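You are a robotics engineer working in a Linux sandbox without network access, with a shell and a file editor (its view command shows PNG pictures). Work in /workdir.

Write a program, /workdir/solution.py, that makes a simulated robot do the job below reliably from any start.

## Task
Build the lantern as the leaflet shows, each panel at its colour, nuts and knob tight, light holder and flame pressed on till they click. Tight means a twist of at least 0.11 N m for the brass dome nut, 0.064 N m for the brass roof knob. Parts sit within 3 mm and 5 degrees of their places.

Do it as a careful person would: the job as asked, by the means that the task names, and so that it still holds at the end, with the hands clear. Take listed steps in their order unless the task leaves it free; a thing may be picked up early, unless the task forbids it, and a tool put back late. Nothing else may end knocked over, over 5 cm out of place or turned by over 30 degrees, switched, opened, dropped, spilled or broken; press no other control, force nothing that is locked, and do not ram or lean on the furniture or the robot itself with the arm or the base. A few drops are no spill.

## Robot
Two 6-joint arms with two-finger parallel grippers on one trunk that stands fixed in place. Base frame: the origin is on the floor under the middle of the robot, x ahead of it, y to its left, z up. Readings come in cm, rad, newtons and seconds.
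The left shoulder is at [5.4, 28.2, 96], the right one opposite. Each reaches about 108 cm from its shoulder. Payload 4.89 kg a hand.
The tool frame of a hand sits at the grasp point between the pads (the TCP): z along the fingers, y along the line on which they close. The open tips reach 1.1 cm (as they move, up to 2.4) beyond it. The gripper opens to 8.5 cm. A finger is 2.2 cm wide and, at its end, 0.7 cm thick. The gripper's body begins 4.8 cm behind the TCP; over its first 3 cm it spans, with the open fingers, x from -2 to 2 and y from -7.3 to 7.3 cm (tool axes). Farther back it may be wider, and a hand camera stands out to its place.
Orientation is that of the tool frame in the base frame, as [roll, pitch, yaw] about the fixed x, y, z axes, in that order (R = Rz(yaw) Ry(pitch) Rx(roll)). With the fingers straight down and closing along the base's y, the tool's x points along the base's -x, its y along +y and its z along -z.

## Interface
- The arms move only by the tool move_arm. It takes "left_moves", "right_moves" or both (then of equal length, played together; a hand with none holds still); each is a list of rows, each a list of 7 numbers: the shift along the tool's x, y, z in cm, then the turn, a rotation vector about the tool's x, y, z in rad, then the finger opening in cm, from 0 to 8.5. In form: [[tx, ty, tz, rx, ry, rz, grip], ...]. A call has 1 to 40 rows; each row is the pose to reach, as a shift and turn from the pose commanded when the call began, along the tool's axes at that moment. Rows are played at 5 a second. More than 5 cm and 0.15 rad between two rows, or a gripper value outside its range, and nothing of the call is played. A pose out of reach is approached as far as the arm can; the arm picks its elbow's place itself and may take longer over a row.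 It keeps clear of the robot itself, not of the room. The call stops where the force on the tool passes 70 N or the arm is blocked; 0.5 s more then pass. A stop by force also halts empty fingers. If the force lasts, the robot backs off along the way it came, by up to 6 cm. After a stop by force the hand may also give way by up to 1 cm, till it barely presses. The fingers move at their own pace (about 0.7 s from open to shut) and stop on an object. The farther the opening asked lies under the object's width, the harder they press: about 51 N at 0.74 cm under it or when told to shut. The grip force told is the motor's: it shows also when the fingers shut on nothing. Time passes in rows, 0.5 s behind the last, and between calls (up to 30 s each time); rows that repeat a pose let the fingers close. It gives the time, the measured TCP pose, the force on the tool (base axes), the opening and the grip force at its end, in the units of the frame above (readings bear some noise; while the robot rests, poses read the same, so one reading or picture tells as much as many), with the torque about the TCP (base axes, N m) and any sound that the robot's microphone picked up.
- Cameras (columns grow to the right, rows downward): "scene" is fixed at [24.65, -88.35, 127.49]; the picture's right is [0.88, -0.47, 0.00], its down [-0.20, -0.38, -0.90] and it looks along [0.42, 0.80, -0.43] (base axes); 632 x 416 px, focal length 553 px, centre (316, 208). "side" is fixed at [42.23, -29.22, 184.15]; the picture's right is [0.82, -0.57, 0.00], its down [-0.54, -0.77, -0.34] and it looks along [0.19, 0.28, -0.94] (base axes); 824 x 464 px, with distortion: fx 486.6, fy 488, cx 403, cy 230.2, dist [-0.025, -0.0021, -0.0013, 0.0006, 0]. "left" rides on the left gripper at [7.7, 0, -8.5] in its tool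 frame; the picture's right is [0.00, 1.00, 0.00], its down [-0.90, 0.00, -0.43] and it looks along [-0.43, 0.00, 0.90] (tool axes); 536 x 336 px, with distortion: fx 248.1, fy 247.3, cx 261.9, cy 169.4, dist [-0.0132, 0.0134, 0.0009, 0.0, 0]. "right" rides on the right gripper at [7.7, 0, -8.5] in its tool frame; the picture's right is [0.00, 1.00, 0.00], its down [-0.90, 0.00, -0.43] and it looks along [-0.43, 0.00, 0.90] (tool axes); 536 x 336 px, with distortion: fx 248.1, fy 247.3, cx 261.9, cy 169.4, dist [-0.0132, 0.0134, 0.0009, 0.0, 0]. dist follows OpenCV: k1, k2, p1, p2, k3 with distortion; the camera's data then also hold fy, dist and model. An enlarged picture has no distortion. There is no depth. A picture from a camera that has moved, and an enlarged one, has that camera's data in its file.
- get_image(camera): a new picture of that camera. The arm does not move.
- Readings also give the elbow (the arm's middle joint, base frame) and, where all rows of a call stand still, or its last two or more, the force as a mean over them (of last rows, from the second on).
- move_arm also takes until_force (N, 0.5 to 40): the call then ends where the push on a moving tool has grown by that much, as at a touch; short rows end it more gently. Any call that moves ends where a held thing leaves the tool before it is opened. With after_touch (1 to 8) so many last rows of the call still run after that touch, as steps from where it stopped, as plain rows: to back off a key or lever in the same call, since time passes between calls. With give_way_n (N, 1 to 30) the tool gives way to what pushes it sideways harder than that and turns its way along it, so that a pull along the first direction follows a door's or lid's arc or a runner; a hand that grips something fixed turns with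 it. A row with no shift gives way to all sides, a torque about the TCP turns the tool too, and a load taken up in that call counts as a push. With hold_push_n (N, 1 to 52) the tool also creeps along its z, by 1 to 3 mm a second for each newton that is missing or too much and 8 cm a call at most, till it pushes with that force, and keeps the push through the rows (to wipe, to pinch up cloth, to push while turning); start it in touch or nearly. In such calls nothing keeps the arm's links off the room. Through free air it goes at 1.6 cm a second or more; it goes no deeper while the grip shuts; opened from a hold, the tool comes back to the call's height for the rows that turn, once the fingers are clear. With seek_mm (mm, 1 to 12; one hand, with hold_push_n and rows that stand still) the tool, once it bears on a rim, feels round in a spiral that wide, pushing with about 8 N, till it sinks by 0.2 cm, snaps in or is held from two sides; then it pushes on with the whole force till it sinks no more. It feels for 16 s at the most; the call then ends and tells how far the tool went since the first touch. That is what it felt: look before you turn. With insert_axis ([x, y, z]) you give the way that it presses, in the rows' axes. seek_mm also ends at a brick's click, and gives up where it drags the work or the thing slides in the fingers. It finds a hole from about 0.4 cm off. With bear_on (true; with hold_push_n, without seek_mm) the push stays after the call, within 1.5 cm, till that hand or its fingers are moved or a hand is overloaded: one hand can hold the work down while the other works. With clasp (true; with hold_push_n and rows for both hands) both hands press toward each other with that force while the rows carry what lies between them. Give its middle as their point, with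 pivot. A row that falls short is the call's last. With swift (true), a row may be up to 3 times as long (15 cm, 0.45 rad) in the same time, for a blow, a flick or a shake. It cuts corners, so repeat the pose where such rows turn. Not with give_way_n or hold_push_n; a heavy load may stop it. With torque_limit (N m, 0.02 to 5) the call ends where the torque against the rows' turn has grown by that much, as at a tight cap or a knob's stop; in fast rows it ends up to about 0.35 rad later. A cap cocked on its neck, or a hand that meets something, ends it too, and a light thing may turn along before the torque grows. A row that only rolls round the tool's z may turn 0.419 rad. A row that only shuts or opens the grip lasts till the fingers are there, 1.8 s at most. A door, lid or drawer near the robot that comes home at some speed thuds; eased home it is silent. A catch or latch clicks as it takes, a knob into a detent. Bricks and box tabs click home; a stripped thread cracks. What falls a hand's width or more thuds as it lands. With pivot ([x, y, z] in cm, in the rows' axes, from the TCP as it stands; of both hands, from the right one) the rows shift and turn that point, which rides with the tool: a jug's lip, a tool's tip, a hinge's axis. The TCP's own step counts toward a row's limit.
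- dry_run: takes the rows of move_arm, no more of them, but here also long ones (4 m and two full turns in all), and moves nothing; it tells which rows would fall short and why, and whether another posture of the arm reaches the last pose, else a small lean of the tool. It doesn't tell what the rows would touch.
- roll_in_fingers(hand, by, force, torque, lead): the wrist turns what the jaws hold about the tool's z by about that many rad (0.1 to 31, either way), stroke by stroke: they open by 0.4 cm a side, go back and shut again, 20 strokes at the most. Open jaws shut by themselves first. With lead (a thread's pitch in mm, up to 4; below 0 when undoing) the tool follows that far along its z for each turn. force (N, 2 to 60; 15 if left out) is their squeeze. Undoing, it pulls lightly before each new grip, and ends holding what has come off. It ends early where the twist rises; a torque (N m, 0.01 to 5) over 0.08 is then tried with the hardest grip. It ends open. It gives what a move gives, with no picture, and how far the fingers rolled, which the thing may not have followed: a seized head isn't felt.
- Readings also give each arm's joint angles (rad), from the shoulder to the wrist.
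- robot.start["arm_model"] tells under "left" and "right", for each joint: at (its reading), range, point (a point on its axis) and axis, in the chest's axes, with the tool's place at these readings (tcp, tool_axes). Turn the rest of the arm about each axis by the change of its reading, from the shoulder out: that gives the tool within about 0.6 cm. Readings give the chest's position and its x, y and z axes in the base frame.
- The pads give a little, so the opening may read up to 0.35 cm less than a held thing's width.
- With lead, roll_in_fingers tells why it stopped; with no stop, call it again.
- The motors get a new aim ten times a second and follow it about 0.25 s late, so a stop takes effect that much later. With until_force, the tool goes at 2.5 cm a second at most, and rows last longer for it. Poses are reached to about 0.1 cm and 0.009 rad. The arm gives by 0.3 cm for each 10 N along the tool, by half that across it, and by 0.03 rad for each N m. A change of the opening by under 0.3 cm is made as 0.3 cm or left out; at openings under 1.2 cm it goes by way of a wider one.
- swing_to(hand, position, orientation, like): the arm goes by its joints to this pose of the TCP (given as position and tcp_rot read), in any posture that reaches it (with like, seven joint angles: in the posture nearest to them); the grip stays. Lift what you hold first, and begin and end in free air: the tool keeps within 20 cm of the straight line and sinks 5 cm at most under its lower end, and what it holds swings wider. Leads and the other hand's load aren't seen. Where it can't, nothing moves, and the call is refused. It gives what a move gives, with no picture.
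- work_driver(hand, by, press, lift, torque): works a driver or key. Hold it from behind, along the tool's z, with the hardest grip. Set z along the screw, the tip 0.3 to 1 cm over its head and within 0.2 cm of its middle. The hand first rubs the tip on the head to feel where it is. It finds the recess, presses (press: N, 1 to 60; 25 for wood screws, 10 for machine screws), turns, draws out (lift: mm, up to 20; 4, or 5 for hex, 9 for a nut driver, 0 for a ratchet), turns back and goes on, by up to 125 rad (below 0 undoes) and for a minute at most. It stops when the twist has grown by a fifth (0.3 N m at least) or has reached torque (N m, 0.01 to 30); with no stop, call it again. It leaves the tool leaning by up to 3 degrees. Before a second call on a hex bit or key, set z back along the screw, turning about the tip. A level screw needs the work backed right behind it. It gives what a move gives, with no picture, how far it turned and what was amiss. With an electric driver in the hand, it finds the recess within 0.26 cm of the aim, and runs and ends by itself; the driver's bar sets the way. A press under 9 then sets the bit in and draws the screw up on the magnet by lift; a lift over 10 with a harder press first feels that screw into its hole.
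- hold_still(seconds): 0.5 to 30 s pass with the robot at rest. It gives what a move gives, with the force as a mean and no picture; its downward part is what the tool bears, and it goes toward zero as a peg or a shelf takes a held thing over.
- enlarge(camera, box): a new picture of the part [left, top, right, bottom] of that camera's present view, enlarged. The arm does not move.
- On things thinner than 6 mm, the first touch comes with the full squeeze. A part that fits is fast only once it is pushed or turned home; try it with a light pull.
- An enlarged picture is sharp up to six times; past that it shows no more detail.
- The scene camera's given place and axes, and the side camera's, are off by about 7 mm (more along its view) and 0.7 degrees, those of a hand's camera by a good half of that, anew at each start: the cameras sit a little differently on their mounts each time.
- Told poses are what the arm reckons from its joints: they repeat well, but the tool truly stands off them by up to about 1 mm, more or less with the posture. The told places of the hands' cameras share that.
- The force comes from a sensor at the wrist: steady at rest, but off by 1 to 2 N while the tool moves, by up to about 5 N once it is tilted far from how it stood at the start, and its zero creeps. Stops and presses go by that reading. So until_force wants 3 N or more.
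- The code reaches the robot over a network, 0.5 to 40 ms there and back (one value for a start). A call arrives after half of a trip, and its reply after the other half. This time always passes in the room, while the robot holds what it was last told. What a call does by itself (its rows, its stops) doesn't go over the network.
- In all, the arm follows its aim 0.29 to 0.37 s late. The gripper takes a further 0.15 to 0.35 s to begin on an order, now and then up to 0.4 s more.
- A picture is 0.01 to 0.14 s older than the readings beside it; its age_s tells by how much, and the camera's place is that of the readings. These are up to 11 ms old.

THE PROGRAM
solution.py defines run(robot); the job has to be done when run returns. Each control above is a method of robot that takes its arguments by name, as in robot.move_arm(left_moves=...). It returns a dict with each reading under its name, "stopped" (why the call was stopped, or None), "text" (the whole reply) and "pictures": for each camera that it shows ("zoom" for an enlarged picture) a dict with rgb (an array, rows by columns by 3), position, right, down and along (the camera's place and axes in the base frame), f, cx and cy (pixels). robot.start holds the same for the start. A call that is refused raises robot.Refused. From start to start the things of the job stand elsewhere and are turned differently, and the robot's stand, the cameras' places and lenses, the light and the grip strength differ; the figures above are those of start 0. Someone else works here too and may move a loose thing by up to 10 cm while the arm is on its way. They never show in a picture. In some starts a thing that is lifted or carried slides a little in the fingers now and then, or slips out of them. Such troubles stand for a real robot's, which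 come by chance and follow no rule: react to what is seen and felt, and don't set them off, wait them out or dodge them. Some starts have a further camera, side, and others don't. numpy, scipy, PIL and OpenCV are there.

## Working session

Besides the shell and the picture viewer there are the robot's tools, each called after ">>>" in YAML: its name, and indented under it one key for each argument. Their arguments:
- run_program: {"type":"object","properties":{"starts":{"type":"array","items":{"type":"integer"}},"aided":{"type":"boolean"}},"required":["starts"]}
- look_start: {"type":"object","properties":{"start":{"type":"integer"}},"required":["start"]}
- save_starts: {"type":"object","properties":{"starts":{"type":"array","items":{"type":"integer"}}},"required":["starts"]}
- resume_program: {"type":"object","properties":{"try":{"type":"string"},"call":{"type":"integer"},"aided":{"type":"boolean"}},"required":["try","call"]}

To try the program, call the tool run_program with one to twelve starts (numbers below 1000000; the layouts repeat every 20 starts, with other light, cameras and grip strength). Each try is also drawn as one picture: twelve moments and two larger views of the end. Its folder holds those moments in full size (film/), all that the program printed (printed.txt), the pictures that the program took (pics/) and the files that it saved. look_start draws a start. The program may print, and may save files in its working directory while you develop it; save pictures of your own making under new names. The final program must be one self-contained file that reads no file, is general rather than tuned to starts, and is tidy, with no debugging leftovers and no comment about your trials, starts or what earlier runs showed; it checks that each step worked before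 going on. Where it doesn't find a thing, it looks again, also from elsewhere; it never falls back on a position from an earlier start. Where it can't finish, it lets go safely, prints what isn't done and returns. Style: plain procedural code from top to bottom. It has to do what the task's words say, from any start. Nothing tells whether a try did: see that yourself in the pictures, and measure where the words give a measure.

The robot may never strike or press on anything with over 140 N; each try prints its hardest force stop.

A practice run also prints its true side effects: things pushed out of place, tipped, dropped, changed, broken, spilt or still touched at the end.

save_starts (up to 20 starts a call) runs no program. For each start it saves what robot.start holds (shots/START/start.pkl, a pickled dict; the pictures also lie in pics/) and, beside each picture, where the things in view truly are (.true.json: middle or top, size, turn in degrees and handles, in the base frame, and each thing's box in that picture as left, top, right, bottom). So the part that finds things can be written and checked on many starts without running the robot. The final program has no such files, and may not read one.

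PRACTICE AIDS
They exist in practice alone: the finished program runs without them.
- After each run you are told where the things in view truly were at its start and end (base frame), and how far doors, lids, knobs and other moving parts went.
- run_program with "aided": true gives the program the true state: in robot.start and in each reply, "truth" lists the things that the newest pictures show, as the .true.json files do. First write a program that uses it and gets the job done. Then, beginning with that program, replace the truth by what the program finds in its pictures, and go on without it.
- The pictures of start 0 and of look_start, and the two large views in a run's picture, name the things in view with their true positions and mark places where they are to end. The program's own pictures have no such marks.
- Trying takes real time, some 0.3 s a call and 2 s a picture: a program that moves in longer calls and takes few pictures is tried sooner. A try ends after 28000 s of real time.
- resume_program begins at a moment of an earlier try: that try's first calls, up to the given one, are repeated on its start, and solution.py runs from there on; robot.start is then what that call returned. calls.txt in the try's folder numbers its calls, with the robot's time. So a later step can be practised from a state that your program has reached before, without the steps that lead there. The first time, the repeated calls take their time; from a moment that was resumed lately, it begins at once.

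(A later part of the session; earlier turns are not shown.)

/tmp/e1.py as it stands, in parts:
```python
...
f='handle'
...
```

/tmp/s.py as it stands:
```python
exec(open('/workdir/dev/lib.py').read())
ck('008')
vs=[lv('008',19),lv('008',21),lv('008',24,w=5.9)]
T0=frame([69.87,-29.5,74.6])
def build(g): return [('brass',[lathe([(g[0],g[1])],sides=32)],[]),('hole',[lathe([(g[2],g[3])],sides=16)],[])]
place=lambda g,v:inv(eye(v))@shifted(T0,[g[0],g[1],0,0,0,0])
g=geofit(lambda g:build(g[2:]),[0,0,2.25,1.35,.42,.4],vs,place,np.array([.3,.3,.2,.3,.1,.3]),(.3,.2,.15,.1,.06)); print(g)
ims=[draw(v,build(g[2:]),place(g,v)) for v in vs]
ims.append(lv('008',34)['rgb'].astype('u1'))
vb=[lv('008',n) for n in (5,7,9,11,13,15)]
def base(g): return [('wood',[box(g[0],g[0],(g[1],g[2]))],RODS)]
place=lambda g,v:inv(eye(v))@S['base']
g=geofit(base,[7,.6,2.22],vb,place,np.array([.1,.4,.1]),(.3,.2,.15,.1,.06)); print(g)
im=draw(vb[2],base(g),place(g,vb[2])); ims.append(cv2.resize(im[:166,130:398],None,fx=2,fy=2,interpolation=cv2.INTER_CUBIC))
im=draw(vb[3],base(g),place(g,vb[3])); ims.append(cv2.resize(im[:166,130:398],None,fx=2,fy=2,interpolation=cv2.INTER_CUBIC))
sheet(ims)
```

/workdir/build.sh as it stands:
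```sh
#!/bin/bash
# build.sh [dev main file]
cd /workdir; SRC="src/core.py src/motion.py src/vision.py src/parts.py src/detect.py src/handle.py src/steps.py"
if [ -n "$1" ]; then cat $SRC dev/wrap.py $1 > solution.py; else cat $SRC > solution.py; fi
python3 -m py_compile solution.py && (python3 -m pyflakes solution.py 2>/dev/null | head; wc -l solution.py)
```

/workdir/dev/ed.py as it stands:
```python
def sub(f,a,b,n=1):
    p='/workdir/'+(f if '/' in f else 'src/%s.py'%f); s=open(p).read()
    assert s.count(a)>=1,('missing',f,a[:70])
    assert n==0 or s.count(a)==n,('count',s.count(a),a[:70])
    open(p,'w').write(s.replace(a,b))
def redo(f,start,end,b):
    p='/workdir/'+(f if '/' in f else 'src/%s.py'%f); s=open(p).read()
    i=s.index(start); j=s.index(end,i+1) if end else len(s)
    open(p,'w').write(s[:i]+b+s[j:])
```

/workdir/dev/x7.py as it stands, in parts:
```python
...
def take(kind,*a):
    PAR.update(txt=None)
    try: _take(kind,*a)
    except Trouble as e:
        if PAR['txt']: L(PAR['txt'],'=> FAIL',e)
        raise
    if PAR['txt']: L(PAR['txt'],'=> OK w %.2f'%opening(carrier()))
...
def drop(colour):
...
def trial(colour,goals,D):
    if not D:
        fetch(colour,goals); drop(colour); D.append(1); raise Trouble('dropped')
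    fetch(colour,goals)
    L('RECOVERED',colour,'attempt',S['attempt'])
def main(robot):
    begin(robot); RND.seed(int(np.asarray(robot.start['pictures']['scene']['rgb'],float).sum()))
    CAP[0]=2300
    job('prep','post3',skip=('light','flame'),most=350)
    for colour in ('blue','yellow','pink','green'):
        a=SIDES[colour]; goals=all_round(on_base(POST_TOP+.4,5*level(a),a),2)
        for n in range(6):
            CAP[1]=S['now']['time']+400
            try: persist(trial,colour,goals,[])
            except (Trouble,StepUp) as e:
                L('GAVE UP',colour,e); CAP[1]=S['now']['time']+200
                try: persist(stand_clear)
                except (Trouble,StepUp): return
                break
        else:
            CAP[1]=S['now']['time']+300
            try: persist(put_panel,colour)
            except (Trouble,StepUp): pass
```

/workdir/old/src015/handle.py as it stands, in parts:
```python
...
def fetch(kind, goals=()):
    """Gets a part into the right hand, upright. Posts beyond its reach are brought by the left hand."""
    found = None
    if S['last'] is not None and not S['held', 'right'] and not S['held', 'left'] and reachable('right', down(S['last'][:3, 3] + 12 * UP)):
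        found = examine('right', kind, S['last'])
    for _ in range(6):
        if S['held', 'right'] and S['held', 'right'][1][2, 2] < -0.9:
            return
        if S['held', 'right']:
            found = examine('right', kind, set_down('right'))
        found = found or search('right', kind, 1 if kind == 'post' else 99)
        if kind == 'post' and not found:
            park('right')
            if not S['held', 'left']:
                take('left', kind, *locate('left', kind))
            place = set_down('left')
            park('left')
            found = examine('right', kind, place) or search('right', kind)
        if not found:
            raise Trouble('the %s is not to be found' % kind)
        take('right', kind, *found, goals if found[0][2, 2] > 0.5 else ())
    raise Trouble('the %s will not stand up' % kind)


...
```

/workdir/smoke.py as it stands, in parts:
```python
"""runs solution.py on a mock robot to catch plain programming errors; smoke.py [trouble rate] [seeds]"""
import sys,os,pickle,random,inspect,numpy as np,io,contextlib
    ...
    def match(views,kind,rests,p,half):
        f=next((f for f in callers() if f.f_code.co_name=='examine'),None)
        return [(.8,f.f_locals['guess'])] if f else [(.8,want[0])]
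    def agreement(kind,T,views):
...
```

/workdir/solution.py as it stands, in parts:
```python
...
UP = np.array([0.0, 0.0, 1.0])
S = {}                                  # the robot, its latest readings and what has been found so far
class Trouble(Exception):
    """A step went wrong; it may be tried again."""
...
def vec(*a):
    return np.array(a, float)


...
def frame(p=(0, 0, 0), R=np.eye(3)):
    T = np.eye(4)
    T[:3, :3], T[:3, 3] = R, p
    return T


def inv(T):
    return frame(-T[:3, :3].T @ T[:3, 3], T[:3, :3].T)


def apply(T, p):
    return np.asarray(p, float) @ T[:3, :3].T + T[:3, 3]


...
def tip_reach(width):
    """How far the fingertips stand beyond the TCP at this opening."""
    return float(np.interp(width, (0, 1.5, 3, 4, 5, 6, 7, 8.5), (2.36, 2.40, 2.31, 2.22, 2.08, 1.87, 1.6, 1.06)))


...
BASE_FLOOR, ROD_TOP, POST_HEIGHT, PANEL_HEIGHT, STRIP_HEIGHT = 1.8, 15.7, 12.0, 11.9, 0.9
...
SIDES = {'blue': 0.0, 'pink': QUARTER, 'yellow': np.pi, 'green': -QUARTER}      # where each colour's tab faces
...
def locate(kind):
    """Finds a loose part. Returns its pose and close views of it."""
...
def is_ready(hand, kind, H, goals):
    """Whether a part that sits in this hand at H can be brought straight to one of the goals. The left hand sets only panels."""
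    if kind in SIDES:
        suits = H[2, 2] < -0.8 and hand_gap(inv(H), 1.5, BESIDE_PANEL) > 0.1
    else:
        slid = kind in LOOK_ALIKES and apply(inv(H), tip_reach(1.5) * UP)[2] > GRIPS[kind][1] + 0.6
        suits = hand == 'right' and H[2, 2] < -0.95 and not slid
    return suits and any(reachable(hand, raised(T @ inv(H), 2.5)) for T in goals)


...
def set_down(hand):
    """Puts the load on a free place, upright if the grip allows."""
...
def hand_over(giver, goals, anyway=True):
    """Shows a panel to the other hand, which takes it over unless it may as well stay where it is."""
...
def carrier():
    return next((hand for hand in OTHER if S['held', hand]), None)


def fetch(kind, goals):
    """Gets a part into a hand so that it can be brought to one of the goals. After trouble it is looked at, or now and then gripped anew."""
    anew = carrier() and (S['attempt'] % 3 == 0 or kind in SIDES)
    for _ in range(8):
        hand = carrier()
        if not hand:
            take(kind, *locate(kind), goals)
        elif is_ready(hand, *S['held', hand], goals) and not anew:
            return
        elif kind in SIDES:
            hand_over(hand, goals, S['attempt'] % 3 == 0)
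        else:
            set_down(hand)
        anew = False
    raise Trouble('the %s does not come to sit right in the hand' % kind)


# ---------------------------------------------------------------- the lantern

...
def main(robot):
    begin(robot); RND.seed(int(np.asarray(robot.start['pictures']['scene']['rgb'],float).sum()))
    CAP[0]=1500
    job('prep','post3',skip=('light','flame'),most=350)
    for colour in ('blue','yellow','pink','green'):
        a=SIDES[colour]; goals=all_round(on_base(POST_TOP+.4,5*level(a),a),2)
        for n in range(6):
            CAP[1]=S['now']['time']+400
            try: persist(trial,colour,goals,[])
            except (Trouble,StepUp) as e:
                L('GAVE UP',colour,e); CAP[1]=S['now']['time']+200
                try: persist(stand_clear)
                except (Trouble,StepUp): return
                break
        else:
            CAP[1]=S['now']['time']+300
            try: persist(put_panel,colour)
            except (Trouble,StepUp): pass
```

```bash
cd /workdir && python3 - <<'E'
s=open('smoke.py').read()
s=s.replace("        return [(.8,f.f_locals['guess'])] if f","""        if f and kind in G['SIDES'] and abs(f.f_locals['guess'][2,0])>.5:
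            g=f.f_locals['guess']; r=random.Random(str(g)); T=r.choice(G['lying'](kind,(0,.12,.2),20,spin=r.choice((0,np.pi/2)))); T=T if abs(T[2,0])>.9 else G['lying'](kind,[.2],20)[r.randrange(20)]
            return [(.8,frame(vec(*(G['middle'](kind,g)-G['middle'](kind,T))[:2],74.3))@T)]
        return [(.8,f.f_locals['guess'])] if f""")
open('smoke.py','w').write(s)
E
sed -i 's/CAP\[0\]=1500/CAP[0]=2500/' solution.py; timeout 500 python3 -u smoke.py 0.0 1 | tail -12; grep "Error\|TRIAL\|OFFBY\|drag\|meet to\|GAVE\|RECOV\|!!" /tmp/smoke/log.txt | sed 's/OFFBY.*/OFFBY/' | cut -c13-150 | uniq -c | head -70
```

```text
TIME UP
calls 2501 cpu 42 real 42
      1 TRIAL scoop l t 0.40 slope 0.20 hi 76.0 gap 3.9 d 2.2 tipz 73.99 F[0. 0. 0.] | shut 0.00 F[0. 0. 0.] | up 0.00 => OK w 0.30
      1   OFFBY
      1 RECOVERED blue attempt 1
      3   OFFBY
      1 TRIAL scoop l t 0.70 slope 0.12 hi 75.7 gap 2.6 d 1.7 tipz 73.91 F[0. 0. 0.] | shut 0.00 F[0. 0. 0.] | up 0.00 => OK w 0.30
      1   OFFBY
      1 RECOVERED blue attempt 1
      3   OFFBY
      1 TRIAL edge table push 18 z0 73.87 slope 0.000 along -3 | w 8.50 tips [73.78 73.95] => OK w 8.60
      1   OFFBY
      1 RECOVERED blue attempt 1
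      3   OFFBY
      1 TRIAL scoop l t 0.85 slope 0.12 hi 75.7 gap 1.8 d 2.3 tipz 73.96 F[0. 0. 0.] | shut 0.00 F[0. 0. 0.] | up 0.00 => OK w 0.30
      2   OFFBY
      1 RECOVERED blue attempt 1
      3   OFFBY
      1 TRIAL scoop r t 0.85 slope 0.12 hi 75.7 gap 1.7 d 1.7 tipz 74.09 F[0. 0. 0.] | shut 0.00 F[0. 0. 0.] | up 0.00 => OK w 0.30
      1   OFFBY
      1 RECOVERED blue attempt 1
      3   OFFBY
      1 TRIAL scoop l t 0.70 slope 0.20 hi 76.7 gap 2.4 d 1.5 tipz 73.99 F[0. 0. 0.] | shut 0.00 F[0. 0. 0.] | up 0.00 => OK w 0.30
      1   OFFBY
      1 RECOVERED blue attempt 1
      3   OFFBY
      1 TRIAL scoop l t 0.70 slope 0.20 hi 76.7 gap 2.4 d 1.5 tipz 73.99 F[0. 0. 0.] | shut 0.00 F[0. 0. 0.] | up 0.00 => OK w 0.30
      1   OFFBY
      1 RECOVERED yellow attempt 1
      3   OFFBY
      1 TRIAL edge table push 18 z0 73.87 slope 0.000 along -0 | w 8.50 tips [73.95 73.78] => OK w 8.60
      1   OFFBY
      1 RECOVERED yellow attempt 1
      3   OFFBY
      1 TRIAL scoop l t 0.85 slope 0.12 hi 75.7 gap 1.8 d 2.3 tipz 73.96 F[0. 0. 0.] | shut 0.00 F[0. 0. 0.] | up 0.00 => OK w 0.30
      1 RECOVERED yellow attempt 1
      2   OFFBY
      1 TRIAL edge table push 18 z0 73.87 slope 0.000 along -0 | w 8.50 tips [73.95 73.78] => OK w 8.60
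      1   OFFBY
      1 RECOVERED yellow attempt 1
      3   OFFBY
      1 TRIAL scoop l t 0.55 slope 0.20 hi 76.7 gap 2.8 d 1.5 tipz 74.08 F[0. 0. 0.] | shut 0.00 F[0. 0. 0.] | up 0.00 => OK w 0.30
      1   OFFBY
      1 RECOVERED yellow attempt 1
      3   OFFBY
      1 TRIAL scoop l t 0.70 slope 0.20 hi 76.0 gap 2.9 d 2.4 tipz 73.80 F[0. 0. 0.] | shut 0.00 F[0. 0. 0.] | up 0.00 => OK w 0.30
      1   OFFBY
      1 RECOVERED yellow attempt 1
      3   OFFBY
      1 TRIAL scoop l t 0.85 slope 0.20 hi 76.7 gap 2.8 d 2.7 tipz 74.23 F[0. 0. 0.] | shut 0.00 F[0. 0. 0.] | up 0.00 => OK w 0.30
      1 RECOVERED pink attempt 1
      2   OFFBY
      1 TRIAL edge table push 18 z0 73.87 slope 0.000 along -0 | w 8.50 tips [73.95 73.78] => OK w 8.60
      1   OFFBY
      1 RECOVERED pink attempt 1
      3   OFFBY
      1 TRIAL scoop l t 0.70 slope 0.12 hi 75.7 gap 2.6 d 1.7 tipz 73.91 F[0. 0. 0.] | shut 0.00 F[0. 0. 0.] | up 0.00 => OK w 0.30
      1   OFFBY
      1 RECOVERED pink attempt 1
      3   OFFBY
      1 TRIAL edge table push 18 z0 73.87 slope 0.000 along -0 | w 8.50 tips [73.95 73.78] => OK w 8.60
      1   OFFBY
      1 RECOVERED pink attempt 1
      3   OFFBY
      1 TRIAL edge table push 18 z0 73.87 slope 0.000 along -0 | w 8.50 tips [73.78 73.95] => OK w 8.60
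      1   OFFBY
      1 RECOVERED pink attempt 1
      3   OFFBY
      1 TRIAL scoop r t 0.85 slope 0.12 hi 75.7 gap 1.8 d 2.3 tipz 73.96 F[0. 0. 0.] | shut 0.00 F[0. 0. 0.] | up 0.00 => OK w 0.30
      1 RECOVERED pink attempt 1
      2   OFFBY
      1 TRIAL scoop r t 0.85 slope 0.20 hi 76.7 gap 2.8 d 2.9 tipz 74.22 F[0. 0. 0.] | shut 0.00 F[0. 0. 0.] | up 0.00 => OK w 0.30
```

```bash
cd /workdir && cat > /tmp/e4.py <<'E'
exec(open('/workdir/dev/ed.py').read())
redo('handle',"def fetch(kind, goals):",None,'''def fetch(kind, goals):
    """Gets a part into a hand so that it can be brought to one of the goals. After trouble it is looked at, or now and then gripped anew."""
    anew = carrier() and (S['attempt'] % 3 == 0 or kind in SIDES)
    for _ in range(8):
        if not carrier():
            T, views = locate(kind)
            take(kind, T, views, goals)
            anew = kind in SIDES and T[2, 2] < 0.97
        hand = carrier()
        if is_ready(hand, *S['held', hand], goals) and not anew:
            return
        if kind in SIDES:
            hand_over(hand, goals, S['attempt'] % 3 == 0)
        else:
            set_down(hand)
        anew = False
    raise Trouble('the %s does not come to sit right in the hand' % kind)
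''')
sub('handle',"    for _ in range(8):\n        if not carrier():","    for _ in range(6):\n        if not carrier():")
sub('handle',"suits = H[2, 2] < -0.8 and hand_gap","suits = H[2, 2] < -0.8 and apply(inv(H), tip_reach(0.3) * UP)[2] < PANEL_HEIGHT - 1.2 and hand_gap")
sub('dev/x7.py',"        fetch(colour,goals); drop(colour)","        if not carrier(): fetch(colour,goals)\n        drop(colour)")
E
python3 /tmp/e4.py && ./build.sh dev/x7.py && sed -i 's/CAP\[0\]=2300/CAP[0]=1500/' solution.py && timeout 500 python3 -u smoke.py 0.005 1 | tail -5; grep "Error\|TRIAL\|OFFBY\|drag\|meet to\|GAVE\|RECOV\|!!" /tmp/smoke/log.txt | sed 's/OFFBY.*/OFFBY/' | cut -c13-70 | uniq -c | head -30; ./build.sh dev/x7.py
```

```text
2249 solution.py
TIME UP
calls 1501 cpu 21 real 21
      1 TRIAL scoop l t 0.40 slope 0.20 hi 76.0 gap 3.9 d 2.2 tipz
      1   OFFBY
      1 RECOVERED blue attempt 1
      1 TRIAL scoop l t 0.70 slope 0.12 hi 75.3 gap 2.3 d 1.6 tipz
      1   OFFBY
      1 RECOVERED blue attempt 1
      1 TRIAL scoop l t 0.70 slope 0.20 hi 76.7 gap 2.4 d 1.5 tipz
      1   OFFBY
      1 RECOVERED blue attempt 1
      1 TRIAL scoop l t 0.55 slope 0.12 hi 75.7 gap 3.2 d 1.5 tipz
      1   OFFBY
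      1 RECOVERED blue attempt 1
      1 TRIAL scoop l t 0.70 slope 0.12 hi 75.3 gap 2.3 d 1.6 tipz
      1   OFFBY
      1 RECOVERED blue attempt 1
      1 TRIAL scoop l t 0.55 slope 0.12 hi 75.3 gap 2.6 d 1.5 tipz
      1   OFFBY
      1 RECOVERED blue attempt 1
      3   OFFBY
      1 TRIAL edge table push 18 z0 73.87 slope 0.000 along -0 | w
      1   OFFBY
      1 RECOVERED yellow attempt 1
      1 TRIAL edge table push 18 z0 73.87 slope 0.000 along -0 | w
      1   OFFBY
      1 RECOVERED yellow attempt 1
      1 TRIAL scoop r t 0.70 slope 0.12 hi 75.3 gap 2.3 d 1.6 tipz
      1   OFFBY
      1 RECOVERED yellow attempt 1
      1 TRIAL edge table push 18 z0 73.87 slope 0.000 along -0 | w
      1 !! hand_over the yellow slipped out of the fingers
2249 solution.py
```

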